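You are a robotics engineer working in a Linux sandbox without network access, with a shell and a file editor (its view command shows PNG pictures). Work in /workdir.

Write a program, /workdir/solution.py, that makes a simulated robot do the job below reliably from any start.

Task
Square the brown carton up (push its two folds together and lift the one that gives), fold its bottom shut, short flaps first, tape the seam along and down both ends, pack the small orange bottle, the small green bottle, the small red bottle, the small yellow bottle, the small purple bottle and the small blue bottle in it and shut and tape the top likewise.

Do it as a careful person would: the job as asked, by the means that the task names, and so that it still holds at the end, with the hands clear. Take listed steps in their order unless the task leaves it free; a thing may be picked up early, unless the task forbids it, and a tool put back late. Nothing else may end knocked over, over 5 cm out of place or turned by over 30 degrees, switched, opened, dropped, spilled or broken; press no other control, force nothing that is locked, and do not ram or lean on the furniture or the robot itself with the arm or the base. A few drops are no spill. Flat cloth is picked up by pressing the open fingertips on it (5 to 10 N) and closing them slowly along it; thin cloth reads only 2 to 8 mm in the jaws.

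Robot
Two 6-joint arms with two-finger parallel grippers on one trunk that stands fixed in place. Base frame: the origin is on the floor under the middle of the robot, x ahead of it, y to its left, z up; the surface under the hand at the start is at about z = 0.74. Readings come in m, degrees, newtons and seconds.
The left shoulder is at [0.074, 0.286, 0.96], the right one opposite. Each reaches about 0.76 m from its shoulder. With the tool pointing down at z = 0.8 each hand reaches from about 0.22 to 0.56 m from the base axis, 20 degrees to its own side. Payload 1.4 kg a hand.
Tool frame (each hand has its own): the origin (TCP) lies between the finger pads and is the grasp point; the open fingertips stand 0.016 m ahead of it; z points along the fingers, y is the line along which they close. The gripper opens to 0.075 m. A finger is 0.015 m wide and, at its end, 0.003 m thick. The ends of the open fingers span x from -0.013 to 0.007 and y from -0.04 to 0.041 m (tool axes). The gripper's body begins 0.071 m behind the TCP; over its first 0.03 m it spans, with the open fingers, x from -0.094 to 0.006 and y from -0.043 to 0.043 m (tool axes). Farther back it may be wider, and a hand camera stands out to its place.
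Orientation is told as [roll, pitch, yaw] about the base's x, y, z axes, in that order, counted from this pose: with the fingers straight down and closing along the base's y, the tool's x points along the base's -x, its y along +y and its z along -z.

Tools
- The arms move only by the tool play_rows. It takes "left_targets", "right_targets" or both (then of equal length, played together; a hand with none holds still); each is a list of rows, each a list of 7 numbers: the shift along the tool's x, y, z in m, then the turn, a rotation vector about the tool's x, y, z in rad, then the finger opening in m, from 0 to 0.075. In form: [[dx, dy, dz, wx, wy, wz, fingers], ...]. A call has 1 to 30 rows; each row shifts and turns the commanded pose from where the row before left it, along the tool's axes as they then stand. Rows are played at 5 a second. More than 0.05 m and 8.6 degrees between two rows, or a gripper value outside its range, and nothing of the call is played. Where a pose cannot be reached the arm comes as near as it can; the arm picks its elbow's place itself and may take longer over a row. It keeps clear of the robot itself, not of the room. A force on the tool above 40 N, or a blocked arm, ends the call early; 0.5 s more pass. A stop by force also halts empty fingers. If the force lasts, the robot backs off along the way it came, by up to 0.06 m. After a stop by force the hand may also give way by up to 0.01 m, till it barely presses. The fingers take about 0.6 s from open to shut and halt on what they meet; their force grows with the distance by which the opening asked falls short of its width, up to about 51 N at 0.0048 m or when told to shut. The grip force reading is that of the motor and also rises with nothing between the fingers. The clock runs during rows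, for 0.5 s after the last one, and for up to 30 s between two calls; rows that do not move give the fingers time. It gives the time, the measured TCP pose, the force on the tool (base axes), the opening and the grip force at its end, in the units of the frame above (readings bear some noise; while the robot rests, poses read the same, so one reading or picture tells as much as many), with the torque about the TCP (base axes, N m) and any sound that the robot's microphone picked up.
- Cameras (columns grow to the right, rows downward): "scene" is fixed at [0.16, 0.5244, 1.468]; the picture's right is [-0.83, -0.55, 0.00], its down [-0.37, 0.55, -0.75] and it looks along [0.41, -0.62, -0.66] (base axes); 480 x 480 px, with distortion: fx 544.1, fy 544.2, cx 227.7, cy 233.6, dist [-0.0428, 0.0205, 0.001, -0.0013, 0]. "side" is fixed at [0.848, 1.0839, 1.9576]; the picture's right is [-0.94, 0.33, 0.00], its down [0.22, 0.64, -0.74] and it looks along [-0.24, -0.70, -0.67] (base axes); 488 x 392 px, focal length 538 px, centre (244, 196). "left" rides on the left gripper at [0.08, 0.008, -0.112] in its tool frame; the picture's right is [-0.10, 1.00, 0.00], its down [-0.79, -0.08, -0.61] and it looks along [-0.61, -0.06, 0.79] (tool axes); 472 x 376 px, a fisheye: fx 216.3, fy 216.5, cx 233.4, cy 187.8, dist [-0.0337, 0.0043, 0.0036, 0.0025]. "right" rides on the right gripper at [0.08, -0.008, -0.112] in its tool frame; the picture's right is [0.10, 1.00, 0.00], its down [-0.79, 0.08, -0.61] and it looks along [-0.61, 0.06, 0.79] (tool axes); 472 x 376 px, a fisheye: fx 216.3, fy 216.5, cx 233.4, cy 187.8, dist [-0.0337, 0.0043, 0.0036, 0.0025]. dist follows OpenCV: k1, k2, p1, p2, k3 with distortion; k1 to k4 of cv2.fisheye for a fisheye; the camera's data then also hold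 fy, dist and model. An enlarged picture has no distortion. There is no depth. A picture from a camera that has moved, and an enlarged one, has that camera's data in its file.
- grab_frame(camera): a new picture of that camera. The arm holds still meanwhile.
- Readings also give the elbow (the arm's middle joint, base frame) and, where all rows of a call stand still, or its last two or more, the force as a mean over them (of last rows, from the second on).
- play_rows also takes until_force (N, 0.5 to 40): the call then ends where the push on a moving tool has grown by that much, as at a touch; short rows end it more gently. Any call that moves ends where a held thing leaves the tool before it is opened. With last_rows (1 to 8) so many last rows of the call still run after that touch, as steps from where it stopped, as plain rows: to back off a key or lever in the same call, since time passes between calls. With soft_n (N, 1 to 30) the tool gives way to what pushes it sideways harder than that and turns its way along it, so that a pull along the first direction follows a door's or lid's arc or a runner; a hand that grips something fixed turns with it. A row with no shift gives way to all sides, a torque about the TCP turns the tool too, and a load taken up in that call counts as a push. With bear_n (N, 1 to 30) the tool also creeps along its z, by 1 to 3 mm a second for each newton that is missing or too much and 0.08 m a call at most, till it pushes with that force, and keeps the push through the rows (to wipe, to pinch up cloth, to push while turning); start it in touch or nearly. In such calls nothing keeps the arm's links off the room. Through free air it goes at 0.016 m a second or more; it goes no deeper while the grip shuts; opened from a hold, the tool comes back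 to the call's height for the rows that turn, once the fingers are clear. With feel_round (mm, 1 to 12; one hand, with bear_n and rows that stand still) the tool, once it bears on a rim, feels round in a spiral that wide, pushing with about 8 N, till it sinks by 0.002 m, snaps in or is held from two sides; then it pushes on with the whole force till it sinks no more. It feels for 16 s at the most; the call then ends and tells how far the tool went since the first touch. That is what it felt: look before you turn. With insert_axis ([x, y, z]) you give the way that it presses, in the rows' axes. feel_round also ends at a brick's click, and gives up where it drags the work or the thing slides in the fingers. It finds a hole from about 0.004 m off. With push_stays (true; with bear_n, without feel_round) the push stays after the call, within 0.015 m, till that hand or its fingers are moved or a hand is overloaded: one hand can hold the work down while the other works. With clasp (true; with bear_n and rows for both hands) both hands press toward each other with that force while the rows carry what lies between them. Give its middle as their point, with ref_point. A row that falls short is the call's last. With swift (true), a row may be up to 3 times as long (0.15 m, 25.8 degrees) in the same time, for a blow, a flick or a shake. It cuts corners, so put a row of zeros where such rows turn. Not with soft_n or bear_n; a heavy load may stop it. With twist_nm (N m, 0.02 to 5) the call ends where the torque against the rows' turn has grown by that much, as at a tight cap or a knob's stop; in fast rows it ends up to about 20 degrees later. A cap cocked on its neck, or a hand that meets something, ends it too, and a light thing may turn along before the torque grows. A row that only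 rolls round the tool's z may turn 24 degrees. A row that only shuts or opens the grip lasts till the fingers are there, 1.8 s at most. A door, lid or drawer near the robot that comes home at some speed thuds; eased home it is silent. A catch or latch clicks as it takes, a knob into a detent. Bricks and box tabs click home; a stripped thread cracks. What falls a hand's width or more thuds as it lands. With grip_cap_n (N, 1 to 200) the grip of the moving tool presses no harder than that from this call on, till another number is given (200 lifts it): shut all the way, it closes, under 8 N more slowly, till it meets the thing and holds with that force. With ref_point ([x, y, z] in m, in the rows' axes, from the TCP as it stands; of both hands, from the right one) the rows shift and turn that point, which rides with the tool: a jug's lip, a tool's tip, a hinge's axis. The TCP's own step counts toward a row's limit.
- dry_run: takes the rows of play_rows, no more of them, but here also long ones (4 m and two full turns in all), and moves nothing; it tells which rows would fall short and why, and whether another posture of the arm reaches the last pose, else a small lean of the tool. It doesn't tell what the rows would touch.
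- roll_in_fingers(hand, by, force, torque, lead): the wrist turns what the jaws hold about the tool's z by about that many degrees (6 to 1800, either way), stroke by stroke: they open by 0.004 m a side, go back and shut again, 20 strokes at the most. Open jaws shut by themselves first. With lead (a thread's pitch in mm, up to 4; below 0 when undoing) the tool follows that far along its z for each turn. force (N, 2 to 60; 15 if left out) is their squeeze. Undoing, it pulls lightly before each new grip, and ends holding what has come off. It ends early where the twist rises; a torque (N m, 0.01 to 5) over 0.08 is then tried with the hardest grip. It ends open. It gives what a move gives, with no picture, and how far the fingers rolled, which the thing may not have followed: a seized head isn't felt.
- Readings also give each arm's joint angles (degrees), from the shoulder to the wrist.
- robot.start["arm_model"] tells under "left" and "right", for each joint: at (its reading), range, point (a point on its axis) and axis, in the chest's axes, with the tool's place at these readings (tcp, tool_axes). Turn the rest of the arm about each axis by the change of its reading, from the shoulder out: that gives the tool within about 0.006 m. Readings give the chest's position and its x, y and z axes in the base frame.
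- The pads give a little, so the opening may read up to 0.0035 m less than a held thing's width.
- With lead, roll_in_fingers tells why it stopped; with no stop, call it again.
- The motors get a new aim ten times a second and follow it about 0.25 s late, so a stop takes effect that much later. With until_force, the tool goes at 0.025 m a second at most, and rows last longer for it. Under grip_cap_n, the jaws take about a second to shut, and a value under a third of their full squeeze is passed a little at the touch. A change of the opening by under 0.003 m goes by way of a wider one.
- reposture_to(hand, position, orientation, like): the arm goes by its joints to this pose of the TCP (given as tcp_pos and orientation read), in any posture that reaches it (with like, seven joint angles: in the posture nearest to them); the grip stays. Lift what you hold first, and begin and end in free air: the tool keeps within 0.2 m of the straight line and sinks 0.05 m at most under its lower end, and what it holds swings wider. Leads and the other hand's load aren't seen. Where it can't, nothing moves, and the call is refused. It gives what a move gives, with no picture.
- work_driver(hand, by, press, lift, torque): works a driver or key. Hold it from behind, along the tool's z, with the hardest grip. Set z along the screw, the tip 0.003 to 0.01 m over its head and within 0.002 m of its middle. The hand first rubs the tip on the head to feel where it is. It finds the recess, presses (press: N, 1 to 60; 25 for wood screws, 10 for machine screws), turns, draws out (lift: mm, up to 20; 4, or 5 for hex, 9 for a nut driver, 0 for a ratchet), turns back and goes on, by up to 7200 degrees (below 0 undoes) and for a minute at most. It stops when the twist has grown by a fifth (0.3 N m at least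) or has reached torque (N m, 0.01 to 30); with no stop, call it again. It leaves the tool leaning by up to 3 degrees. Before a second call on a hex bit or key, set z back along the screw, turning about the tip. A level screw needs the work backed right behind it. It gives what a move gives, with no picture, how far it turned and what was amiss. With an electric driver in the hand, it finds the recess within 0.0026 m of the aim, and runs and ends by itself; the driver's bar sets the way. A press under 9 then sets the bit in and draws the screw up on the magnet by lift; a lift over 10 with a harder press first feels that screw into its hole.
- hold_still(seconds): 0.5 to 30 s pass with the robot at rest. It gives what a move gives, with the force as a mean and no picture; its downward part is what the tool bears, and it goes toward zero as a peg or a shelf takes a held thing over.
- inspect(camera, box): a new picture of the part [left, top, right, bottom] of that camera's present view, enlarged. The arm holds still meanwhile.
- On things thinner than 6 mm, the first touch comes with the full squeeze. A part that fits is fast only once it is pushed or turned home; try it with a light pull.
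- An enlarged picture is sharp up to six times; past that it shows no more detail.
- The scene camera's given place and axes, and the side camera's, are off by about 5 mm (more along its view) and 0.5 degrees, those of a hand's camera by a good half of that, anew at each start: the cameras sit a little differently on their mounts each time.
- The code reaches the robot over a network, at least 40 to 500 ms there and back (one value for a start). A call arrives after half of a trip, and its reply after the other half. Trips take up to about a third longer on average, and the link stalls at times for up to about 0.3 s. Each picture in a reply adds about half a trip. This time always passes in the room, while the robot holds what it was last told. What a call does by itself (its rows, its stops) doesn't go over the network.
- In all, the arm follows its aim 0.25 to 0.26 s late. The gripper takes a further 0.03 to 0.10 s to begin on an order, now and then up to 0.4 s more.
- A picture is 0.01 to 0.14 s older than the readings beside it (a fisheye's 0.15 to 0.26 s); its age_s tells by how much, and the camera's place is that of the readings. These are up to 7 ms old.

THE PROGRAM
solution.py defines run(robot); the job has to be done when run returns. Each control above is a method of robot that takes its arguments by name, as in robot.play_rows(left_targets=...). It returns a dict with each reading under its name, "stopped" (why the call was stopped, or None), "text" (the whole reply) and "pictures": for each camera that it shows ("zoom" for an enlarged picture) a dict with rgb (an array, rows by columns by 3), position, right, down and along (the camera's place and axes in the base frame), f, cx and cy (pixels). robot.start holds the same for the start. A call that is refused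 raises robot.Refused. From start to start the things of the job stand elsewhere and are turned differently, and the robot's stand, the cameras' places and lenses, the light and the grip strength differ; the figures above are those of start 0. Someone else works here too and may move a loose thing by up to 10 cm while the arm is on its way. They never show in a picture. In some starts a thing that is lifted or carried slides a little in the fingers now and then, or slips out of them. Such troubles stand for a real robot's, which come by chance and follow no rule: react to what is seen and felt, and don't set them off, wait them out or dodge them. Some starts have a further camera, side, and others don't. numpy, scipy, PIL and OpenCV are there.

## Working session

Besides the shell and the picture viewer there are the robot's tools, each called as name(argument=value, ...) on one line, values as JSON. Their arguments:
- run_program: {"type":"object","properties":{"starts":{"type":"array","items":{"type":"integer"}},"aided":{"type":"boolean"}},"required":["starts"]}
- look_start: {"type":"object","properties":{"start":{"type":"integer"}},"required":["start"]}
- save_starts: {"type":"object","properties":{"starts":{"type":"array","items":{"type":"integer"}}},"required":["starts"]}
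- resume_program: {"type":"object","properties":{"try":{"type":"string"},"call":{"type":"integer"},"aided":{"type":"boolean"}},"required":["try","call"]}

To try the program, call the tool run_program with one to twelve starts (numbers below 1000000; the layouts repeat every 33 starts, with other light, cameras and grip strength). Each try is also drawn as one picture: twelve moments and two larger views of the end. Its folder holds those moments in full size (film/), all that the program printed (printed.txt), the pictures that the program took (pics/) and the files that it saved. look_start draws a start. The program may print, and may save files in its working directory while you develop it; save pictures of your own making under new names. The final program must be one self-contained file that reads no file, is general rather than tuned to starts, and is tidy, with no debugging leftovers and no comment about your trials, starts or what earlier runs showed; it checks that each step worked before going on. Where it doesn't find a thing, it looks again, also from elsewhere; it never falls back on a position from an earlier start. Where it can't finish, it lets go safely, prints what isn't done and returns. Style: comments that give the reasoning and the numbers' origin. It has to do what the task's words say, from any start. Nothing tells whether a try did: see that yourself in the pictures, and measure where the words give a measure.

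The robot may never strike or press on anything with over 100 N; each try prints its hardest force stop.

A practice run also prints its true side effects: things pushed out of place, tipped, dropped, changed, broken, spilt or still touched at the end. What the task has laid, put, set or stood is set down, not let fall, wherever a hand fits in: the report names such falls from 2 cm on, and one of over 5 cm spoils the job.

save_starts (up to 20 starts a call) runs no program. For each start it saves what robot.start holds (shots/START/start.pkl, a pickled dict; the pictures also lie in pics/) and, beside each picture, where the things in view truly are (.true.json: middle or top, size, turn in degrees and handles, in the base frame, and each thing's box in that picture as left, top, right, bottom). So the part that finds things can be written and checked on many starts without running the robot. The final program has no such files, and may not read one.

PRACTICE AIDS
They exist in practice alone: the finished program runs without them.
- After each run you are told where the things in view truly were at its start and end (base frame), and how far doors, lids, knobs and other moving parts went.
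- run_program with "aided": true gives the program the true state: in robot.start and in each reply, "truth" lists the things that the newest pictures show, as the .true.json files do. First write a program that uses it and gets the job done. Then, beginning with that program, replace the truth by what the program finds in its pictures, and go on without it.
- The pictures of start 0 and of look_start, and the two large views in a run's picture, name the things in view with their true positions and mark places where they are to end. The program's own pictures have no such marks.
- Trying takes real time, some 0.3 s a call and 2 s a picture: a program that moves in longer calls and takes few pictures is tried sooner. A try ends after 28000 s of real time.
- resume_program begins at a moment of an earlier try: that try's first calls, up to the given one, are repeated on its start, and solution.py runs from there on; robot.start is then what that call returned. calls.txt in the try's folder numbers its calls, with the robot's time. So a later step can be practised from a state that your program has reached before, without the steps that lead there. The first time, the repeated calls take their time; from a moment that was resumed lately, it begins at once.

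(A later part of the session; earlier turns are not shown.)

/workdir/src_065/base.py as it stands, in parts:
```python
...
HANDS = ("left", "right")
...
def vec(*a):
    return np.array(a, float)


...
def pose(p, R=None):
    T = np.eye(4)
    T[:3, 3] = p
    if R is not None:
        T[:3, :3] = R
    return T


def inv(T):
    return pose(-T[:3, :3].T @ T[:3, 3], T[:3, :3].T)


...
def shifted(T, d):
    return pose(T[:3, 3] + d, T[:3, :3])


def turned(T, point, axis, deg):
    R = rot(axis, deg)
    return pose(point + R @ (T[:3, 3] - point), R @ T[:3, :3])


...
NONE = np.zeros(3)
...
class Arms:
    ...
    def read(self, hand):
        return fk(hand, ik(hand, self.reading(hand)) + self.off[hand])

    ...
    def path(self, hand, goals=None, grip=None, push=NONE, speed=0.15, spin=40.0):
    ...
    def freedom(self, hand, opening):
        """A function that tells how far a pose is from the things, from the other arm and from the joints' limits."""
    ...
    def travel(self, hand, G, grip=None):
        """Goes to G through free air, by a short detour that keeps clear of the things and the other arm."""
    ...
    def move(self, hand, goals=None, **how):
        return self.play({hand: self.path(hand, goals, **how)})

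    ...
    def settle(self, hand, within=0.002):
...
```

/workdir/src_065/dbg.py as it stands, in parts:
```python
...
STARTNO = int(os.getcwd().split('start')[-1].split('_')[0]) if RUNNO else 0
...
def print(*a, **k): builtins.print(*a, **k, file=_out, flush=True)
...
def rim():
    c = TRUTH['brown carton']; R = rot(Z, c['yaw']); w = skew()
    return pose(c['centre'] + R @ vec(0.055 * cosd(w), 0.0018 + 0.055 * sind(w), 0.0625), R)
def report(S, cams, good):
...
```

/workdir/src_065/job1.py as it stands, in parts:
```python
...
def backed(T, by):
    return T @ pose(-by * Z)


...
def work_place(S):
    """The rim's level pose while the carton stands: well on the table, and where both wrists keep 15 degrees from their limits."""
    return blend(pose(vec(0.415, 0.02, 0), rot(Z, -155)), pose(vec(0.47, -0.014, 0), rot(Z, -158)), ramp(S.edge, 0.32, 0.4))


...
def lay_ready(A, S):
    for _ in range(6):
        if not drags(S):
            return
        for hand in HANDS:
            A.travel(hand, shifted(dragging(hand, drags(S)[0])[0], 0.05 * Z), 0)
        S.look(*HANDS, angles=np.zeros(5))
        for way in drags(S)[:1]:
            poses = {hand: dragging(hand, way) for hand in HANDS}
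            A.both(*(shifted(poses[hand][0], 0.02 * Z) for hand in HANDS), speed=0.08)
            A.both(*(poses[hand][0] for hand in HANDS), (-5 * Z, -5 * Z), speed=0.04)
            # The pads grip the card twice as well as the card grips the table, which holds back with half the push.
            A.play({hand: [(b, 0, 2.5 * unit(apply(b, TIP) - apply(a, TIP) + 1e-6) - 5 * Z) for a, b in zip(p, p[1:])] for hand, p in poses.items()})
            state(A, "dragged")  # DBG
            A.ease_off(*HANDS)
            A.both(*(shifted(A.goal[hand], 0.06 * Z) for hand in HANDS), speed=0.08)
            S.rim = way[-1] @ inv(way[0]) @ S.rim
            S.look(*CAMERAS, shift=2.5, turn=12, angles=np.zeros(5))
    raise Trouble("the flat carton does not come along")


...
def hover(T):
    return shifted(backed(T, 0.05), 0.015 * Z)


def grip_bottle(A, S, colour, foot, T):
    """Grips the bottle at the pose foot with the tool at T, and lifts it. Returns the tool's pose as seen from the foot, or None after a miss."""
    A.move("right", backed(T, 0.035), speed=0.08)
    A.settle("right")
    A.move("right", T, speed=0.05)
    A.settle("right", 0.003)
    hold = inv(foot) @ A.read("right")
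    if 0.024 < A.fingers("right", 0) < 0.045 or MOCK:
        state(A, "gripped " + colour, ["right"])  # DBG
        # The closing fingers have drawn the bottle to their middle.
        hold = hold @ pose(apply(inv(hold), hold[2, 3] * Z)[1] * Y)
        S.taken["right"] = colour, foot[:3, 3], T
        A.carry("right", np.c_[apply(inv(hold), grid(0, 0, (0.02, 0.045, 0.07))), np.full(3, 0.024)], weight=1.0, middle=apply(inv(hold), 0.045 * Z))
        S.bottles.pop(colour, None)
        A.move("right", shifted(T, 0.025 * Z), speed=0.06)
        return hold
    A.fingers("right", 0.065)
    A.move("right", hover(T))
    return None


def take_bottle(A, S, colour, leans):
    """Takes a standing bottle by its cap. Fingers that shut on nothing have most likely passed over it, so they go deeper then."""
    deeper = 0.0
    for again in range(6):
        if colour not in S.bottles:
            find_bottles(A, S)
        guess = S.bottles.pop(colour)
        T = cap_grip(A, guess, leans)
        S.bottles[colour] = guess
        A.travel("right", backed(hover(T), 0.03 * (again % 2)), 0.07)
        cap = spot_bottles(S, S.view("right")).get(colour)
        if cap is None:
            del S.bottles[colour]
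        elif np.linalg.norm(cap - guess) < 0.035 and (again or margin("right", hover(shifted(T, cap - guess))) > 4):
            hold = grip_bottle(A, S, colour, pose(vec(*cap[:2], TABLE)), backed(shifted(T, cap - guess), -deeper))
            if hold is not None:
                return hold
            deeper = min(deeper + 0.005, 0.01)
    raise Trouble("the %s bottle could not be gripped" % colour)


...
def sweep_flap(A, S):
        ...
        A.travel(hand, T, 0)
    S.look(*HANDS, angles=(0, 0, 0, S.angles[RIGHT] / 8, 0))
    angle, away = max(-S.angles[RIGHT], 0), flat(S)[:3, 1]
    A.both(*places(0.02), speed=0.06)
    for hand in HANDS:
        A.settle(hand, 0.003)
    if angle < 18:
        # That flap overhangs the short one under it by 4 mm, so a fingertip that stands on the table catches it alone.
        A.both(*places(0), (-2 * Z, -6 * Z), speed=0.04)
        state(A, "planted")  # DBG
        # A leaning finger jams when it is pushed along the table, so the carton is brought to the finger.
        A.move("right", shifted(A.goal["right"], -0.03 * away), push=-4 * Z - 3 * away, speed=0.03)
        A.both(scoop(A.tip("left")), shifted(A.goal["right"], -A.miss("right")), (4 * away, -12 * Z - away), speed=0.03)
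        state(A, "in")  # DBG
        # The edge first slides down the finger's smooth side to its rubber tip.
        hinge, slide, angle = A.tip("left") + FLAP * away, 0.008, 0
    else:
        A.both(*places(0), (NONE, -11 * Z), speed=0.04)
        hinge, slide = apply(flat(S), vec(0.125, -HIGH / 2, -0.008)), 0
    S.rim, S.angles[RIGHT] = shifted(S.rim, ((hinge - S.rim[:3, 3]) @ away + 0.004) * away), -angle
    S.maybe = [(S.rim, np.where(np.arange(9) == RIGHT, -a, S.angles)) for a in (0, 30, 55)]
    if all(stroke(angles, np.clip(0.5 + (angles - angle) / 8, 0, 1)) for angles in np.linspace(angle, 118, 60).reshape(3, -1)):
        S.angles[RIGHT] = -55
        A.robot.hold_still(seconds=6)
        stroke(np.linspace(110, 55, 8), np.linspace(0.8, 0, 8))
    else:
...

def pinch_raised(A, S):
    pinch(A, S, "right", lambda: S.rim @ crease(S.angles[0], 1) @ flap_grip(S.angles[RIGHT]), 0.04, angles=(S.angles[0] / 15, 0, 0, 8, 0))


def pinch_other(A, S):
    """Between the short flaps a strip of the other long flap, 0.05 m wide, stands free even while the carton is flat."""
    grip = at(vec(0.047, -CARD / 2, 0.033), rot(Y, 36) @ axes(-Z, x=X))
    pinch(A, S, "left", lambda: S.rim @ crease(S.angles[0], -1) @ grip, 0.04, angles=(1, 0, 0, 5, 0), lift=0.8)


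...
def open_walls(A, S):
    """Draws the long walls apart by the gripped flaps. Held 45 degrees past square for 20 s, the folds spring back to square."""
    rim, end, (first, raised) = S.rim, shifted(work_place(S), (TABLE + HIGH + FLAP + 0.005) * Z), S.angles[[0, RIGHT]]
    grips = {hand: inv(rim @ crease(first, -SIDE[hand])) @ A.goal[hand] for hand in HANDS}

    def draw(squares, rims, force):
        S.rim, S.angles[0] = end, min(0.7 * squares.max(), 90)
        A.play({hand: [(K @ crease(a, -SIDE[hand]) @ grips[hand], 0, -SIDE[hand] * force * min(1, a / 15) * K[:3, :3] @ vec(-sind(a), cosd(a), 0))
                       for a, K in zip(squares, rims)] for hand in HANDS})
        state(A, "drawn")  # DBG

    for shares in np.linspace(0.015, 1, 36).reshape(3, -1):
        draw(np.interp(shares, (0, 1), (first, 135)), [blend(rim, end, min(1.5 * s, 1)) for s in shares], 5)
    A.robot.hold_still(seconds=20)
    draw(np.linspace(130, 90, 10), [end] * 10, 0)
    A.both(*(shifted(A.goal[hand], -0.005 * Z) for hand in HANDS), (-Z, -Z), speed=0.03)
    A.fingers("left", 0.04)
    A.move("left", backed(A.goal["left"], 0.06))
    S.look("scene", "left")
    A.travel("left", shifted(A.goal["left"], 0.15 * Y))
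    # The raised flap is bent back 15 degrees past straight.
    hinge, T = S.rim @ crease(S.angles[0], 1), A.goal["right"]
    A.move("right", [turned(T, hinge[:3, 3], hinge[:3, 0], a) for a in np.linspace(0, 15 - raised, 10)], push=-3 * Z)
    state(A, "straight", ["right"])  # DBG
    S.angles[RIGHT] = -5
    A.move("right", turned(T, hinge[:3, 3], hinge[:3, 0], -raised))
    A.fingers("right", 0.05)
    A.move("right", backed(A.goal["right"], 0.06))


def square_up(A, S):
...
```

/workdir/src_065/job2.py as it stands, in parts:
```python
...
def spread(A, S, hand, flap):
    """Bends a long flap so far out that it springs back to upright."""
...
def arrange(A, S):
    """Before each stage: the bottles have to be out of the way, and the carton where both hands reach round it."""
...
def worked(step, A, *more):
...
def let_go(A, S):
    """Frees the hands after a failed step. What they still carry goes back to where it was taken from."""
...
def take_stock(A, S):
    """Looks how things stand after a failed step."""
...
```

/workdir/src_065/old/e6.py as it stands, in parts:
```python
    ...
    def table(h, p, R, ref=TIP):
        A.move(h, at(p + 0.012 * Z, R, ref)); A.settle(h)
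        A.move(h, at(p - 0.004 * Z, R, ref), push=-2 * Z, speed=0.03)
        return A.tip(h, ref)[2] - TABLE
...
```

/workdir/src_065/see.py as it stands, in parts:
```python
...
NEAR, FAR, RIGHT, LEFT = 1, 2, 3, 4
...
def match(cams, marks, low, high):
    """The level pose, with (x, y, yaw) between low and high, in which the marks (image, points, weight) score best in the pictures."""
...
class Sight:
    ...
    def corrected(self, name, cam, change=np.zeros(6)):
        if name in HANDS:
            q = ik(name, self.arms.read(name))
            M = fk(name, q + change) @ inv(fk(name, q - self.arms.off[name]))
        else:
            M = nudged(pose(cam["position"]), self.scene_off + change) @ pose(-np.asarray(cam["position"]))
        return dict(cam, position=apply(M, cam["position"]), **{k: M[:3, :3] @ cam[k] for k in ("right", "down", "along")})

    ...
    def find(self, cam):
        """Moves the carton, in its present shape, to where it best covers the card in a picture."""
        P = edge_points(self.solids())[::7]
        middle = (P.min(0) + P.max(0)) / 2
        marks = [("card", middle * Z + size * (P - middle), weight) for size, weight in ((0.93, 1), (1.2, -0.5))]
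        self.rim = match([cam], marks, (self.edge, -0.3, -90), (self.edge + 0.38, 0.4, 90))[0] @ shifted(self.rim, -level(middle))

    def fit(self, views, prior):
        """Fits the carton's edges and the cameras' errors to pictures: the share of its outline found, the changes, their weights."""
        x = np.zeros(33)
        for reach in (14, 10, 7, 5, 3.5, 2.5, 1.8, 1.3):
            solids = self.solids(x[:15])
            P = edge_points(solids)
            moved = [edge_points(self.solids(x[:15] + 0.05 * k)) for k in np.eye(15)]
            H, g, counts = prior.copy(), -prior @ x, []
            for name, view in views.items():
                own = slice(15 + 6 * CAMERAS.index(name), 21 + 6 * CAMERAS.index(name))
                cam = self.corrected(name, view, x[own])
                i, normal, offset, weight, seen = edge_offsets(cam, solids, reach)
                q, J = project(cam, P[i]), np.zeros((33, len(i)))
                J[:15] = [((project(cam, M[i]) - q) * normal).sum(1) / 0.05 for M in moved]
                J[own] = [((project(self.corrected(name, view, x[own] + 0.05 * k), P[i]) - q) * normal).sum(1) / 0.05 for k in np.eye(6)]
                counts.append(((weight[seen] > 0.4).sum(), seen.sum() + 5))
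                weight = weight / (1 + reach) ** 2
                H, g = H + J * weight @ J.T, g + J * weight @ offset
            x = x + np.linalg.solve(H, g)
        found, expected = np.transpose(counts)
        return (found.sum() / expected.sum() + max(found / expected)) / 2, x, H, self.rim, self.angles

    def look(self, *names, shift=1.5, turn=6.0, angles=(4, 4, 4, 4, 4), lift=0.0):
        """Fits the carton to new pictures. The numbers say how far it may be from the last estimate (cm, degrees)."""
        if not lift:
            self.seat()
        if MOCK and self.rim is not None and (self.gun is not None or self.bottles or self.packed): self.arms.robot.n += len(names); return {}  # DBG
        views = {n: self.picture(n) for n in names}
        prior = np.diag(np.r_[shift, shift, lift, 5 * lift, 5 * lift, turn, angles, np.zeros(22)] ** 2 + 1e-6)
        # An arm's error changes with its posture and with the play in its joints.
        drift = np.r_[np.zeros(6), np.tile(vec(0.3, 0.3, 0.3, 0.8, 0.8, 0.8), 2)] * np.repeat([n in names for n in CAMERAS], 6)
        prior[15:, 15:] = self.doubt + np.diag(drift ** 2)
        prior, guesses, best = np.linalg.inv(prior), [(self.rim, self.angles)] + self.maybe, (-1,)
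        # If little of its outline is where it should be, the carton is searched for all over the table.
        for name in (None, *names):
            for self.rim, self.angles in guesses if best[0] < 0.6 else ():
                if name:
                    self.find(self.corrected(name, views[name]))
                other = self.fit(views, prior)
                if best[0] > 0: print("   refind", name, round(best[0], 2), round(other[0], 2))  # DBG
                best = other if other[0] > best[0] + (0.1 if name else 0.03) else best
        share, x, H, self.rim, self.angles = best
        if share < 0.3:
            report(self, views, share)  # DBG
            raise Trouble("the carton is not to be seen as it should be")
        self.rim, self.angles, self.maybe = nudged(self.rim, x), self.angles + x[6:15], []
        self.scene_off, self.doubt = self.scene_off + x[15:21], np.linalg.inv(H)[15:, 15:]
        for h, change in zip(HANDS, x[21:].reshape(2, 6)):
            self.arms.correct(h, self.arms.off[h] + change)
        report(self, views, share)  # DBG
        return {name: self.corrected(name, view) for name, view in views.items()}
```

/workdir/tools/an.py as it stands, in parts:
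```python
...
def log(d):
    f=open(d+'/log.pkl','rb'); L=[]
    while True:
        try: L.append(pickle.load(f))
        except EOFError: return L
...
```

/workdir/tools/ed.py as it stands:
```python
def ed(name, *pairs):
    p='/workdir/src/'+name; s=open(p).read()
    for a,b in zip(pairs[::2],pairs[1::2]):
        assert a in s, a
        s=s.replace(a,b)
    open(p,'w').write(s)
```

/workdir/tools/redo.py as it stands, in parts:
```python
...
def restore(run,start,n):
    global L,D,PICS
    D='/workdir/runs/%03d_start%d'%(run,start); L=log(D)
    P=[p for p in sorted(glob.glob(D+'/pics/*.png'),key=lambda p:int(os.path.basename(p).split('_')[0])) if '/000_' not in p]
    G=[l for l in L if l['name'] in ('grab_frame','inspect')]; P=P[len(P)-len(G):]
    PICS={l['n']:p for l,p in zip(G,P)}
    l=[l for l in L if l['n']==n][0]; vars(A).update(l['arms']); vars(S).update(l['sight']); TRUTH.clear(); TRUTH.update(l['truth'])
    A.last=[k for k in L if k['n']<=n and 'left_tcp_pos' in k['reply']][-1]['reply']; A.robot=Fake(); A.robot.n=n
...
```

View /workdir/v/a.png

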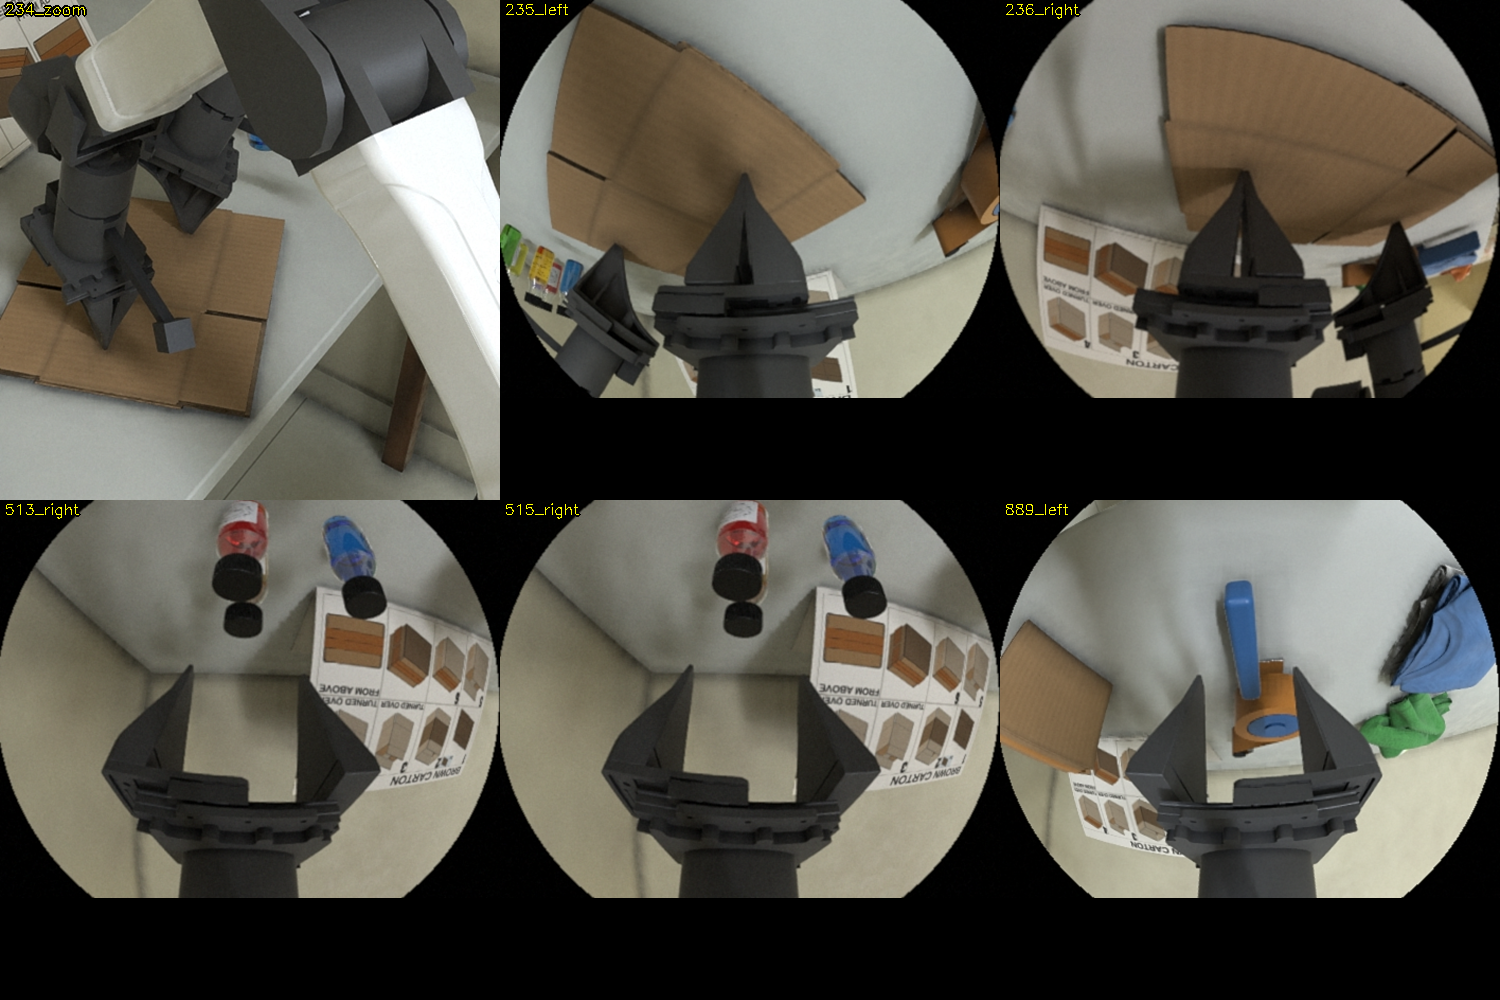

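```bash
cd /workdir/tools; cat > /tmp/a.py <<'E'
exec(open('redo.py').read())
restore(65,2070,843)
for l in L:
    if 826<=l['n']<=835 and 'left_tcp_pos' in l['reply']:
        r=l['reply']; print(l['n'],l['name'],r['left_tcp_pos'],r['left_orientation'],r['left_ft_force'],r['left_grip_width'],np.round(r['left_joint angles']), l['truth'].get('blue tape gun',{}).get('centre'), l['arms']['goal']['left'][:3,3].round(3))
restore(65,2076,200)
for l in L:
    if 201<=l['n']<=204 and 'left_tcp_pos' in l['reply']:
        print(l['n'],l['arms']['goal']['right'][:3,3].round(3),l['arms']['off']['right'].round(1), {k:(np.round(v,4).tolist()) for k,v in l['args'].items() if 'right' in k} if 'args' in l else l.keys())
E
python3 /tmp/a.py 2>&1 | tail -40; awk '/^class Arms/{f=1} f' ../src/base.py
```

```text
826 hold_still [0.4903, 0.1338, 0.8844] [54.7, 40.0, 141.3] [-2.3, -1.1, -0.1] 0.0748 [  0.  58.   0.  70.  78.  30. 104.] [0.317, 0.318, 0.769] [0.497 0.151 0.884]
827 play_rows [0.3022, 0.2517, 0.8578] [-0.4, -24.8, 60.0] [-0.2, -0.3, -0.1] 0.0598 [ 18.  -2.   0. 135.  41. 114.  77.] [0.317, 0.318, 0.769] [0.301 0.262 0.866]
829 play_rows [0.2989, 0.2478, 0.802] [0.8, -25.9, 59.0] [-0.1, 0.1, 0.2] 0.0598 [ 20.   7.   0. 141.  27. 116.  78.] [0.317, 0.318, 0.769] [0.298 0.255 0.806]
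830 play_rows [0.2974, 0.247, 0.8034] [0.6, -25.6, 59.8] [1.8, -0.7, -0.8] 0.0598 [ 20.   7.   0. 141.  28. 115.  79.] [0.317, 0.318, 0.769] [0.298 0.255 0.806]
831 play_rows [0.3048, 0.2665, 0.762] [1.2, -25.2, 59.3] [0.6, -0.2, 0.9] 0.0598 [ 15.  16.   0. 144.  14. 114.  73.] [0.317, 0.318, 0.769] [0.306 0.272 0.766]
832 play_rows [0.3072, 0.2631, 0.7643] [0.2, -25.4, 59.8] [0.8, 0.4, -0.7] 0.0598 [ 16.  15.   0. 144.  14. 114.  74.] [0.317, 0.318, 0.769] [0.306 0.272 0.766]
833 play_rows [0.3082, 0.2627, 0.7657] [-0.2, -25.5, 60.1] [1.0, 1.0, 0.1] 0.022 [ 16.  15.   0. 144.  14. 115.  74.] [0.317, 0.318, 0.769] [0.306 0.272 0.766]
834 play_rows [0.3085, 0.2679, 0.797] [0.5, -27.0, 60.0] [0.0, 1.4, -4.9] 0.0218 [ 16.   8.   0. 142.  23. 116.  74.] [0.314, 0.318, 0.772] [0.306 0.272 0.796]
835 play_rows [0.406, 0.299, 0.796] [1.6, -27.1, -3.9] [0.6, 0.5, -2.8] 0.0218 [  1.  18.   0. 132.   3.  90.  -3.] [0.449, 0.317, 0.771] [0.397 0.313 0.791]
202 [ 0.531 -0.018  0.784] [ 0.6 -0.5  1.1 -2.8  0.7 -0.8] {'right_targets': [[0.0198, -0.0078, 0.0188, 0.019, 0.0371, 0.0186, 0.0], [0.0038, -0.0006, 0.0076, -0.0006, 0.0009, -0.0007, 0.0], [0.0021, 0.0005, 0.0041, -0.0058, 0.0006, -0.0035, 0.0], [0.001, 0.0003, 0.0021, -0.0035, 0.0003, -0.0022, 0.0], [0.0, 0.0, 0.0, -0.0, 0.0, 0.0, 0.0]]}
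204 [ 0.531 -0.018  0.764] [ 0.6 -0.5  1.1 -2.8  0.7 -0.8] {'right_targets': [[0.0132, 0.0037, 0.0106, -0.006, 0.0308, -0.0082, 0.0], [0.013, -0.0003, 0.0106, 0.0002, 0.0306, 0.0005, 0.0], [0.0116, -0.0002, 0.0079, 0.0002, 0.0305, 0.0005, 0.0], [0.0008, -0.0, 0.0018, -0.0, -0.0, -0.0, 0.0], [0.0004, -0.0, 0.0009, -0.0, -0.0, -0.0, 0.0]]}
class Arms:
    def __init__(self, robot):
        self.robot = robot
        self.last = robot.start if "left_tcp_pos" in robot.start else robot.hold_still(seconds=0.5)
        self.cmd, self.goal, self.push, self.lead, self.trim = {}, {}, {}, {}, {}
        self.grip = {h: OPEN if self.width(h) > 0.07 else 0.0 for h in HANDS}
        self.things, self.heard, self.stale, self.rests = list, "", set(), {}
        self.sag = {h: np.zeros(6) for h in HANDS}
        self.off = {h: np.zeros(6) for h in HANDS}
        self.load = {h: (0.0, NONE) for h in HANDS}
        self.point = {h: TIP for h in HANDS}
        self.held = {h: np.zeros((0, 4)) for h in HANDS}
        self.rebase(*HANDS)

    def rebase(self, *hands):
        for h in hands:
            self.cmd[h], self.goal[h] = self.reading(h), self.read(h)
            self.push[h], self.trim[h], self.lead[h] = NONE, NONE, np.zeros(6)
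        self.stale.update(hands)

    def anchor(self, hand):
        """Rows are steps from the commanded pose, which is not told, and which a stop changes. This sets it to where the hand is."""
        self.stale.discard(hand)
        here, (position, orientation, joints) = self.reading(hand), (self.last[hand + k] for k in ("_tcp_pos", "_orientation", "_joint angles"))
        with contextlib.suppress(self.robot.Refused):
            self.last, self.cmd[hand] = self.robot.reposture_to(hand=hand, position=position, orientation=orientation, like=joints), here
            print("   anchored", hand, self.robot.n, np.round(gap(here, self.reading(hand)), 3), self.last["stopped"])  # DBG

    def reading(self, hand):
        return pose(self.last[hand + "_tcp_pos"], Rotation.from_euler("xyz", self.last[hand + "_orientation"], degrees=True).as_matrix() @ DOWN)

    def read(self, hand):
        return fk(hand, ik(hand, self.reading(hand)) + self.off[hand])

    def correct(self, hand, off):
        """Takes a new estimate of how far the joints truly are from their readings; the arm stays where it is."""
        self.goal[hand] = fk(hand, ik(hand, self.goal[hand]) + off - self.off[hand])
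        self.off[hand] = off

    def tip(self, hand):
        return apply(self.read(hand), self.point[hand])

    def miss(self, hand):
        return apply(self.goal[hand], self.point[hand]) - self.tip(hand)

    def width(self, hand):
        return self.last[hand + "_grip_width"]

    def force(self, hand):
        return np.array(self.last.get(hand + "_mean force", self.last[hand + "_ft_force"]))

    def command(self, hand, T, push, most=17.0):
        q = ik(hand, T)
        step = q - ik(hand, self.goal[hand])
        if np.abs(step).max() > 1e-6:
            self.lead[hand] = np.clip(step / 0.2 * CREEP, -LAG, LAG)
        self.goal[hand], self.push[hand] = T, push
        weight, middle = self.load[hand]
        torque = jacobian(hand, q, self.point[hand]).T @ push + jacobian(hand, q, middle)[2] * weight
        aim, ahead = ik(hand, shifted(T, self.trim[hand])) - self.off[hand], self.lead[hand] + self.sag[hand] + np.degrees(torque / STIFF)
        # A tool that stays 20 degrees behind its command is taken for blocked.
        twist = gap(fk(hand, aim), fk(hand, aim + ahead))[1]
        self.twist = max(getattr(self, "twist", 0), twist)  # DBG
        return fk(hand, np.clip(aim + ahead * most / max(twist, most), *LIMITS.T))

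    def parted(self, aims, least):
        """The aims, moved till they have the least gaps to the other arm and to the robot's body, and the gaps that they have."""
        for _ in range(4):
            balls = {h: body(h, aims.get(h, self.cmd[h]), self.grip[h]) for h in HANDS}
            gaps, moves = np.ones(2), {h: NONE for h in aims}
            for h in aims:
                P, radii = balls[h]
                stand = np.vstack([P.clip(T[:3, 3] - half, T[:3, 3] + half) for T, half in FIXED[1:3]]), 0.0
                for k, (Q, others) in enumerate((balls[HANDS[h == "left"]], stand)):
                    d = np.linalg.norm(P[:, None] - Q, axis=2) - radii[:, None] - others
                    i, j = np.unravel_index(d.argmin(), d.shape)
                    gaps[k] = min(gaps[k], d[i, j])
                    moves[h] = moves[h] + unit(P[i] - Q[j] + 1e-6) * max(least[k] - d[i, j], 0) / (1 if k else len(aims))
            if (gaps > least - 0.001).all():
                break
            self.parting = np.maximum(getattr(self, "parting", 0), least - gaps)  # DBG
            aims = {h: shifted(T, moves[h]) for h, T in aims.items()}
        return aims, gaps

    def rows(self, steps, least):
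        """The rows for as many steps as fit into one call, the commands at their end, the step of each row, and the least gaps."""
        rows, cmd, owners, nearest = {h + "_targets": [] for h in steps[0][0]}, dict(self.cmd), [], 1.0
        for i, (aims, openings) in enumerate(steps):
            aims, gaps = self.parted(aims, least)
            parts = 1 + int(max((gap(cmd[h], aims[h]) / vec(0.049, 8.5)).max() for h in aims))
            if parts + len(owners) > 30:
                break
            owners, nearest = owners + [i] * parts, np.minimum(nearest, gaps)
            for h in aims:
                for T in [blend(cmd[h], aims[h], (k + 1) / parts) for k in range(parts)]:
                    D, cmd[h] = inv(cmd[h]) @ T, T
                    rows[h + "_targets"].append([float(a) for a in (*D[:3, 3], *rotvec(D[:3, :3]), openings[h])])
        return rows, cmd, owners, nearest

    def eased(self, hand, path):
        """Draws a long last row out, so that the arm does not swing past its end and stick there."""
        before, (T, opening, push) = path[-2][0] if len(path) > 1 else self.goal[hand], path[-1]
        step = np.abs(ik(hand, T) - ik(hand, before)).max()
        shares = (0.5, 0.78, 0.92, 1) if step > 2.5 else (0.55, 0.85, 1) if step > 0.8 else (1,)
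        return path[:-1] + [(blend(before, T, s), opening, push) for s in shares]

    def play(self, paths, twist=17.0):
        """paths: {hand: [(pose, opening, push), ...]}, one entry a row."""
        paths, steps, done, least = {h: self.eased(h, p) for h, p in paths.items()}, [], 0, vec(-0.008, 0.002)
        for h, p in paths.items():  # DBG
            T = min((r[0] for r in p), key=lambda T: margin(h, T))  # DBG
            if margin(h, T) < -1: print("   limit", h, ik(h, T).round())  # DBG
        for i in range(max(map(len, paths.values()))):
            row = {h: path[min(i, len(path) - 1)] for h, path in paths.items()}
            self.grip.update({h: opening for h, (_, opening, _) in row.items()})
            steps.append(({h: self.command(h, T, push, twist) for h, (T, _, push) in row.items()}, dict(self.grip)))
        if self.twist > 17: print('   twist', self.robot.n + 1, round(self.twist)); self.twist = 0  # DBG
        while done < len(steps):
            rows, cmd, owners, nearest = self.rows(steps[done:], least)
            # The robot keeps the commanded poses clear of itself, though a hand that presses never gets to its own.
            answer = self.robot.dry_run(**rows)["text"] if nearest.min() < 0.05 else ""
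            met = np.array(["other arm" in answer, "robot's body" in answer]) & (least < 0.05)
            if met.any():
                least = np.where(met, np.maximum(least, nearest) + 0.006, least)
                continue
            if np.any(getattr(self, 'parting', 0)): print('   parted', self.robot.n + 1, np.round(self.parting * 1000), np.round(least * 1000)); self.parting = 0  # DBG
            self.last, self.cmd = self.robot.play_rows(**rows), cmd
            self.heard += "".join(re.findall(r"\brip\b|\bsnap\b", " ".join(re.findall("heard.*", self.last["text"]))))
            stop = self.last["stopped"]
            if stop or "out of reach" in self.last["text"]: print("!!", self.robot.n, (stop or "")[:120], [l[:6] + l[50:] for l in self.last["text"].split("\n") if "reach" in l], nearest)  # DBG
            if stop or "out of reach" in self.last["text"]:
                self.stale.update(HANDS)
            if stop:
                # A stop takes the push off both hands. One that presses may be taken for blocked, and then goes on more gently.
                row = re.search(r"row (\d+).*blocked", stop)
                if row and twist > 13 and any(self.push[h].any() for h in paths):
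                    self.cmd, done = {h: self.reading(h) for h in HANDS}, done + owners[int(row.group(1)) - 1]
                    later = {h: paths.get(h, [])[done:] or [(self.goal[h], self.grip[h], self.push[h])] for h in HANDS}
                    return self.play({h: [(*p[0][:2], s * p[0][2]) for s in (0.4, 0.7)] + p for h, p in later.items()}, twist - 2)
                self.rebase(*HANDS)
                raise Trouble(stop.split("): ")[-1].split(";")[0])
            if any(float(m) > 0.015 or float(deg) > 8 for m, deg in re.findall(r"short by ([\d.]+) m and ([\d.]+)", self.last["text"])):
                pushes = dict(self.push)
                self.rebase(*paths)
                self.cmd.update({h: self.command(h, self.goal[h], pushes[h]) for h in paths})
                raise Trouble("a pose was out of reach")
            done += owners[-1] + 1

    def path(self, hand, goals=None, grip=None, push=NONE, speed=0.15, spin=40.0):
        T, poses, F = self.goal[hand], [], pose(self.point[hand])
        for G in [T] if goals is None else [goals] if isinstance(goals, np.ndarray) else goals:
            d, a = gap(T, G)
            n = 1 + int(max(d / (0.2 * speed), a / (0.2 * spin), 0 if poses else np.linalg.norm(push - self.push[hand]) / 3))
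            poses += [blend(T @ F, G @ F, (i + 1) / n) @ inv(F) for i in range(n)]
            T = G
        pushes = np.linspace(self.push[hand], push, len(poses) + 1)[1:]
        return [(T, self.grip[hand] if grip is None else grip, f) for T, f in zip(poses, pushes)]

    def freedom(self, hand, opening):
        """A function that tells how far a pose is from the things, from the other arm and from the joints' limits."""
        other = HANDS[hand == "left"]
        # A hand that presses is commanded well beyond its true place, and the robot guards the commanded place too.
        arm = [np.concatenate(both) for both in zip(*(body(other, T[other], self.grip[other], self.held[other]) for T in (self.goal, self.cmd)))]
        things = self.things()

        def free(T):
            balls = body(hand, T, opening, self.held[hand])
            return vec(room(balls, things), room(balls, FIXED), apart(balls, arm) - 0.01, margin(hand, T) / 250)

        return free

    def travel(self, hand, G, grip=None):
        """Goes to G through free air, by a short detour that keeps clear of the things and the other arm."""
        if hand in self.stale:
            self.anchor(hand)
        S, self.trim[hand] = self.goal[hand], NONE
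        self.grip[hand] = min(self.grip[hand], OPEN if grip is None else grip)
        free = self.freedom(hand, self.grip[hand])
        ends, chance = [(T, free(T) - 0.003) for T in (S, G)], np.random.default_rng(0)
        first, last = ik(hand, S), ik(hand, G)

        def way(via):
            stops = [first, *via, last]
            return [fk(hand, q) for a, b in zip(stops, stops[1:]) for q in np.linspace(a, b, int(1.99 + np.abs((a - b) / STRIDE).max()))[1:]] or [G]

        def cost(via, bound):
            length, lack = np.linalg.norm(np.diff([first, *via, last], axis=0) / STRIDE, axis=1).sum(), 0.0
            for T in sorted(way(via), key=lambda T: chance.random()):
                # Close to the two ends no more room is asked for than they have themselves.
                lack = max(lack, (np.min([f + 0.25 * gap(T, E)[0] for E, f in ends], axis=0).clip(max=0.025) - free(T)).max())
                if length + 5000 * lack > bound:
                    break
            return length + 5000 * lack, lack, via

        def exits(T):
            ways = [ik(hand, shifted(T, d)) for d in (NONE, -0.06 * T[:3, 2], 0.06 * Z, 0.13 * Z, 0.1 * Z - 0.06 * T[:3, 2])]
            return [(q, q - vec(outward, 0, 0, 0, 0, 0)) for outward in (0, 25, 50) for q in ways]

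        best = (1e9,)
        for via in [p + q[::-1] for p in exits(S) for q in exits(G)]:
            best = min(best, cost(np.array(via), best[0]), key=lambda c: c[0])
        for n in range(600):
            if best[1] < n * 1e-5:
                break
            best = min(best, cost(best[2] + chance.normal(size=6) * STRIDE * chance.choice((0.5, 1.5, 4)) * chance.choice(2, (4, 1)), best[0]), key=lambda c: c[0])
        if best[1] > 0.004: print("   tight travel", hand, round(best[1] * 1000), [(f * 1000).round() for _, f in ends])  # DBG
        rows = [(T, self.grip[hand], NONE) for T in way(best[2])]
        self.play({hand: rows if grip is None else self.eased(hand, rows) + [(G, grip, NONE)]})
        self.learn(hand)

    def move(self, hand, goals=None, **how):
        return self.play({hand: self.path(hand, goals, **how)})

    def both(self, left, right, pushes=(NONE, NONE), grips=(None, None), **how):
        return self.play({h: self.path(h, G, g, f, **how) for h, G, g, f in zip(HANDS, (left, right), grips, pushes)})

    def follow(self, paths, *steered, normal=NONE):
        """Plays the paths, then adds to the steered hands' aim what they have stayed short of it, except along normal."""
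        self.play(paths)
        for h in steered:
            trim = self.trim[h] + 0.7 * self.miss(h)
            self.trim[h] = np.clip(trim - (trim @ normal) * normal, -0.025, 0.025)

    def fingers(self, hand, opening):
        self.play({hand: [(self.goal[hand], opening, self.push[hand])]})
        return self.width(hand)

    def ease_off(self, *hands):
        """Takes the push off where the hand is: a fingertip that is lifted while it still sticks drags the carton along."""
        for h in hands:
            self.goal[h], self.trim[h] = shifted(self.goal[h], -self.miss(h)), NONE
        self.play({h: self.path(h) for h in hands})

    def carry(self, hand, balls=np.zeros((0, 4)), point=TIP, weight=0.0, middle=NONE):
        """Notes what the hand holds (nothing, if nothing is given), in the tool's axes."""
        self.held[hand], self.point[hand], self.load[hand] = balls, point, (weight, middle)

    def behind(self, hand):
        return ik(hand, self.goal[hand]) - ik(hand, self.read(hand))

    def learn(self, hand):
        """After a move through free air: what the joints have stayed off their goal is their sag in this posture."""
        # Sag and friction leave 2 degrees. Twice that means that the robot has cut a row short, as it does near its limits.
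        if np.abs(self.behind(hand)).max() > 4:
            self.anchor(hand)
            self.fingers(hand, self.grip[hand])
        self.sag[hand] = np.clip(self.sag[hand] + 0.7 * self.behind(hand), -3, 3)

    def settle(self, hand, within=0.002):
        for slack in (1, 1, 1, 2, 2):
            self.learn(hand)
            if np.linalg.norm(self.miss(hand)) < slack * within:
                return
            e = self.behind(hand)
            self.lead[hand] = np.where(np.abs(e) > 0.15 * vec(1, 1, 1, 2, 2, 4), 0.85 * np.sign(e) * LAG, 0.5 * self.lead[hand])
            self.fingers(hand, self.grip[hand])
```

```bash
cd /workdir; cat > /tmp/a.py <<'E'
import glob,re,numpy as np
Q=[]
for f in sorted(glob.glob('runs/05[89]_*/out.txt')+glob.glob('runs/06[045]_*/out.txt')):
    ls=open(f).read().split('\n'); st=''; rf=[]
    for l in ls:
        if l.startswith('=='): st=l.split()[1]
        m=re.match(r'\s+refind (\w+) ([\d.]+) ([\d.]+)',l)
        if m and m.group(1)!='None': rf.append(m.groups())
        m=re.match(r'\s+look#(\d+) (\w+) q([\d.]+) .*err\((.*?)\)',l)
        if m:
            Q.append(float(m.group(3)))
            if rf and '065_start2023' not in f: print(f[5:-8].replace('_start','/'),st[:6],m.group(1),m.group(2),rf[0][1],'->',m.group(3),m.group(4), 'JUMP' if float(m.group(3))>float(rf[0][1])+.05 else '')
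            rf=[]
print(len(Q),np.histogram(Q,np.arange(0,1.01,.1))[0])
E
python3 /tmp/a.py > /tmp/o; grep -c . /tmp/o; grep JUMP /tmp/o; tail -1 /tmp/o; grep -v JUMP /tmp/o | awk '{print $2,$4}' | sort | uniq -c | sort -rn | head; grep -v JUMP /tmp/o | awk '$5<0.48'
```

```text
85
059/21 4pack 643 s 0.38 -> 0.94 -9 -9 2; -1 JUMP
5301 [   2    8    3    3   12   65  154  628 3145 1281]
     43 4pack r
     21 2shut l
      6 2shut s
      5 2shut r
      3 5shut l
      2 5shut r
      2 1raise sl
      1 [ 8
      1 1raise sr
058/21 2shut 330 l 0.06 -> 0.06 -1 -13 -0; -1 
058/21 2shut 366 l 0.22 -> 0.22 -9 -9 -0; -1 
058/21 2shut 402 l 0.12 -> 0.12 -9 -9 -0; -1 
058/21 2shut 453 l 0.21 -> 0.21 -6 -9 -0; -2 
058/25 2shut 322 l 0.45 -> 0.45 7 2 -0; 1 
058/25 2shut 331 l 0.46 -> 0.46 4 1 -1; 2 
058/25 2shut 333 l 0.43 -> 0.43 6 2 -1; 1 
058/25 4pack 720 r 0.41 -> 0.41 3 4 2; -1 
058/31 2shut 332 l 0.45 -> 0.45 -1 -4 -0; 1 
058/31 2shut 337 l 0.32 -> 0.32 -1 -4 -0; 1 
058/31 2shut 339 l 0.19 -> 0.19 -1 -4 -0; 1 
058/31 2shut 377 l 0.27 -> 0.27 -4 -4 -0; 0 
058/31 2shut 411 l 0.33 -> 0.33 -3 -8 -0; 1 
064/2020 4pack 818 r 0.46 -> 0.46 -3 0 2; -1 
064/2023 1raise 118 sl 0.41 -> 0.41 -32 -22 6; 0 
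064/2023 1raise 135 sl 0.47 -> 0.47 10 9 7; 18 
064/2025 2shut 376 s 0.1 -> 0.1 3 4 -1; 0 
064/2025 2shut 487 s 0.09 -> 0.09 1 7 -0; 1 
064/2025 2shut 630 s 0.13 -> 0.13 10 8 -1; 0 
064/2025 2shut 784 s 0.12 -> 0.12 1 6 -1; 0 
064/2025 2shut 930 s 0.13 -> 0.13 1 5 -0; -0 
064/2025 2shut 1092 s 0.11 -> 0.11 1 5 -0; -0 
```

```bash
cd /workdir/tools; python3 - <<'E'
from ed import ed
ed('see.py','''    def fit(self, views, prior):''','''    def fit(self, views, prior, reaches):''',
'''        for reach in (14, 10, 7, 5, 3.5, 2.5, 1.8, 1.3):''','''        for reach in reaches:''',
'''    def look(self, *names, shift=1.5, turn=6.0, angles=(4, 4, 4, 4, 4), lift=0.0):''','''    def look(self, *names, shift=1.5, turn=6.0, angles=(4, 4, 4, 4, 4), lift=0.0, held=False):''',
'''        # If little of its outline is where it should be, the carton is searched for all over the table.
        for name in (None, *names):
            for self.rim, self.angles in guesses if best[0] < 0.6 else ():
                if name:
                    self.find(self.corrected(name, views[name]))
                other = self.fit(views, prior)
''','''        # A fit that begins 14 pixels wide may be drawn off by the drawings on the instruction card, so a poor one is begun again at 5.
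        # If still little of its outline is where it should be, a loose carton is searched for all over the table.
        for name, first, poor in [(None, 0, 0.6), (None, 3, 0.75)] + [(name, 0, 0.6) for name in names if not held]:
            for self.rim, self.angles in guesses if best[0] < poor else ():
                if name:
                    self.find(self.corrected(name, views[name]))
                other = self.fit(views, prior, (14, 10, 7, 5, 3.5, 2.5, 1.8, 1.3)[first:])
''',
'''best = other if other[0] > best[0] + (0.1 if name else 0.03) else best
        share, x, H, self.rim, self.angles = best
''','''best = other if other[0] > best[0] + (0.1 if name or first else 0.03) else best
        share, x, H, self.rim, self.angles = best
        # The hand that holds the carton tells its place better than a poor fit does.
        if held and share < 0.55:
            report(self, views, share)  # DBG
            return {}
''')
ed('job1.py','''0.04, angles=(1, 0, 0, 5, 0), lift=0.8)''','''0.04, shift=0.9, turn=4, angles=(1, 0, 0, 5, 0), lift=0.8, held=True)''',
'''    S.look("scene", "left")
    A.travel("left", shifted(A.goal["left"], 0.15 * Y))''','''    S.look("scene", "left", held=True)
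    A.travel("left", shifted(A.goal["left"], 0.15 * Y))''',
'''    else:
        pinch_raised(A, S)
        pinch_other(A, S)
    open_walls(A, S)''','''    elif abs(S.angles[0] - 90) < 7 and S.angles[RIGHT] > -20:
        return
    else:
        pinch_raised(A, S)
        stood, S.rim = S.rim, shifted(work_place(S), S.rim[2, 3] * Z)
        A.move("right", S.rim @ inv(stood) @ A.goal["right"], speed=0.05, spin=20)
        pinch_other(A, S)
    open_walls(A, S)''',
'''(-5 * Z, -5 * Z), speed=0.04)''','''(-5 * Z, -5 * Z), speed=0.015)''',
'''(-2 * Z, -6 * Z), speed=0.04)''','''(-2 * Z, -6 * Z), speed=0.02)''',
'''(NONE, -11 * Z), speed=0.04)''','''(NONE, -11 * Z), speed=0.012)''',
'''    A.move("right", backed(T, 0.035), speed=0.08)
    A.settle("right")
    A.move("right", T, speed=0.05)''','''    A.move("right", [hover(T), backed(T, 0.035)], speed=0.08)
    A.settle("right")
    A.move("right", T, speed=0.05)''',
'''        A.travel("right", backed(hover(T), 0.03 * (again % 2)), 0.07)
''','''        # One bottle may hide another, so each new look is from another side.
        view = backed(hover(T), 0.03 * (again % 2))
        aside = view @ pose((0, 0.05, -0.05)[again % 3] * Y)
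        A.travel("right", aside if A.freedom("right", 0.07)(aside).min() > 0.015 else view, 0.07)
''')
E
cat ../src/devrun.py; sed -n 1,60p ../src/dbg.py | cut -c1-220
```

```text
def run(robot):
    robot, A, S, first = begin(robot)
    names = ['%d%s' % (i, s.__name__) for i, (_, s) in enumerate(STEPS)]
    try:
        for name, (_, step) in list(zip(names, STEPS))[int(''.join(c for c in first if c.isdigit())) if first else 0:STOP]:
            mark(A, name)
            if not achieved(step, A, S): print('GAVE UP'); return
            if 990 <= STARTNO < 1980: return topple(A, S)
        mark(A, '%dnext' % min(STOP, len(STEPS)))
    except Exception as t:
        import traceback; print('CRASH', traceback.format_exc()); troubled(A)
def topple(A, S):
    """Practice for raise_bottle: lets bottles go, tilted, a little above the table."""
    r = np.random.default_rng(STARTNO)
    for colour in sorted(HUES, key=lambda c: reach('right', S.bottles[c]))[1:4]:
        mark(A, '0topple'); take_bottle(A, S, colour, dict.fromkeys((40,), 0.02)); free = A.freedom('right', 0.04); T = shifted(A.goal['right'], 0.04 * Z); T0 = T
        T = max((pose(vec(.06 + .59 * cosd(b), -.3 + .59 * sind(b), T[2, 3]), rot(Z, b - bearing('right', T[:3, 3])) @ T[:3, :3]) for b in range(-8, 35, 3)), key=lambda T: min(free(T)[:3])); A.travel('right', T)
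        U = max((turned(T, T[:3, 3], rot(Z, bearing('right', T[:3, 3]) + r.uniform(-30, 30) + 180 * r.integers(2)) @ X, 40) for _ in range(5)), key=lambda U: min(free(U).min(), 0.015))
        A.move('right', [T, U]); A.fingers('right', 0.06); A.carry('right'); A.robot.hold_still(seconds=2); rest(A, 'right')
        if not achieved(find_bottles, A, S): print('GAVE UP'); return
STOP = 99


# ---- practice helpers ----
import pickle, time
np.set_printoptions(precision=4, suppress=True, linewidth=200)
TRUTH = {}
def truth(r):
    for t in r.get('truth', []): TRUTH.pop(t['name'], None); TRUTH[t['name']] = t
    return {t['name']: t for t in r.get('truth', [])}
def zoom(robot, cam, P, half=0.15):
    c = robot.start['pictures'].get(cam) if cam in ('scene', 'side') else None
    if c is None:
        c = CAMS.get(cam) if cam in ('scene', 'side') else None
    if c is None:
        c = CAMS[cam] = robot.grab_frame(camera=cam)['pictures'][cam]
    q = project(c, P); h = c['f'] * half / np.linalg.norm(np.asarray(P) - c['position'])
    H, W = c['rgb'].shape[:2]
    q = np.clip(q, h, [W - h, H - h])
    r = robot.inspect(camera=cam, box=[int(max(q[0] - h, 0)), int(max(q[1] - h, 0)), int(min(q[0] + h, W)), int(min(q[1] + h, H))])
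    return r
CAMS = {}
def state(A, tag='', hands=HANDS, r=None):
    t = TRUTH
    s = '%s #%d' % (tag, A.robot.n)
    for h in hands:
        e = -A.miss(h) * 1000
        w = np.degrees(rotvec(A.read(h)[:3, :3] @ A.goal[h][:3, :3].T))
        s += ' | %s e(%.0f %.0f %.0f; %.0f %.0f %.0f) F(%.1f %.1f %.1f) w%.1f' % (h[0], *e, *w, *A.force(h), A.width(h) * 1000)
    c = truth(A.last).get('brown carton')
    if c: s += ' | C %s y%.0f t%.0f' % (c['centre'], c.get('yaw', 999), c.get('tilt', 999))
    for n, v in sorted(truth(A.last).items()):
        if 'wall' in n and ' W' not in s: s += ' W%.0f' % (180 - v['now'] if 'back' in n else v['now'])
        if 'flap' in n and abs(v['now']) > 2: s += ' %s%.0f' % (''.join(w[0] for w in n.split()[2:]).replace('bf', 'B').replace('tf', 'T'), v['now'])
    g = t.get('blue tape gun')
    if g and abs(g['centre'][2] - 0.769) > 0.001: s += ' | G %s y%.0f t%.0f' % (g['centre'], g['yaw'], g['tilt'])
    for l in A.last['text'].split('\n'):
        if not l.startswith(('left_', 'right_', 'chest', 'time_s', 'stop', 'left hand out', 'right hand out')) and 'joints allow' not in l: s += '\n      > ' + l
    print(s)
import os
RUNNO = int(os.path.basename(os.getcwd()).split('_')[0]) if '/runs/' in os.getcwd() else 0
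STARTNO = int(os.getcwd().split('start')[-1].split('_')[0]) if RUNNO else 0
VAR = STARTNO // 33 % 4
class Logged:
    def __init__(s, robot):
        s.r = robot; s.start = robot.start; s.Refused = robot.Refused; s.f = open('log.pkl', 'wb'); s.A = s.S = None; s.n = 0; s.stage = None
    def __getattr__(s, name):
        def call(**k):
            r = getattr(s.r, name)(**k); s.n += 1
            truth(r)
            pickle.dump(dict(name=name, args=k, n=s.n, wall=time.time(), stage=s.stage, reply={a: b for a, b in r.items() if a != 'pictures'}, arms=s.A and {k: v for k, v in vars(s.A).items() if k not in ('robot', 'last'
            return r
        return call
def begin(robot):
    import json, glob
    for f in glob.glob('/workdir/shots/%d/pics/*.true.json' % (STARTNO % 33)): truth({'truth': json.load(open(f))['things']})
    robot = Logged(robot); truth(robot.start); robot.A = Arms(robot); robot.S = Sight(robot.A); first = None
    if robot.start['time_s'] > 0:
        for p in sorted(glob.glob('/workdir/runs/*_start%d/marks.pkl' % STARTNO)):
            for l in pickle.load(open(p, 'rb')):
                if abs(l['time'] - robot.start['time_s']) < 2.5 and np.abs(np.subtract(l['pos'], robot.start['left_tcp_pos'] + robot.start['right_tcp_pos'])).max() < 0.004:
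```

```bash
cd /workdir/tools; python3 - <<'E'
from ed import ed
ed('devrun.py','''            if 990 <= STARTNO < 1980: return topple(A, S)
''','''            if 990 <= STARTNO < 1980: return topple(A, S)
            if 3000 <= STARTNO < 3100 and step in (square_up, pack):
                if not worked(upset, A, S): let_go(A, S); take_stock(A, S)
''','''def topple(A, S):''','''def upset(A, S):
    if not S.packed:
        pinch_raised(A, S); T = A.goal['right']; U = shifted(turned(T, S.rim[:3, 3], Z, 25 * (-1) ** STARTNO), vec(-0.01, 0.03, 0)); A.move('right', U, speed=0.05); S.rim = U @ inv(T) @ S.rim
        let_go(A, S); take_stock(A, S); S.angles[0] = 82; print('UPSET'); square_up(A, S)
    arrange(A, S)
    for hand, flap in zip(HANDS, (LEFT, RIGHT)): spread(A, S, hand, flap)
def topple(A, S):''')
E
cat > /tmp/a.py <<'E'
import glob,numpy as np,sys
sys.path.insert(0,'/workdir/tools')
from an import log
for d in sorted(glob.glob('/workdir/runs/06[045]_*')+glob.glob('/workdir/runs/05[89]_*')):
    L=log(d); last={}
    for l in L:
        r=l['reply']
        if 'left_tcp_pos' in r: P=np.array([r['left_tcp_pos'],r['right_tcp_pos']])
        for k in last:
            last[k][2]=min(last[k][2],np.linalg.norm(P-last[k][0],axis=1).min())
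        for t in r.get('truth',[]):
            k=t['name']
            if 'bottle' in k or k in('brown carton','blue tape gun'):
                c=np.array(t['centre'])
                if k in last and np.linalg.norm(c-last[k][0])>.012 and last[k][2]>(.19 if 'carton' in k else .1) and abs(c[2]-last[k][0][2])<.002 and abs(c[2]-.799)>.003: print(d[-13:],l['stage'],last[k][1],l['n'],k,last[k][0],c,round(last[k][2],2))
                last[k]=[c,l['n'],np.linalg.norm(P-c,axis=1).min()]
E
cd /workdir/tools; (exec 2>&1; ./dev; ./mm 3 12 | grep "mock\|Trouble\|CRASH\|Error") & timeout 500 python3 /tmp/a.py 2>&1 | tail -30; wait
```

```text
064_start2023 None 164 165 brown carton [0.35  0.043 0.858] [0.345 0.025 0.858] 0.21
mock 3 ok 1072 s 593 calls, cpu 124
mock 12 ok 1056 s 593 calls, cpu 121
```

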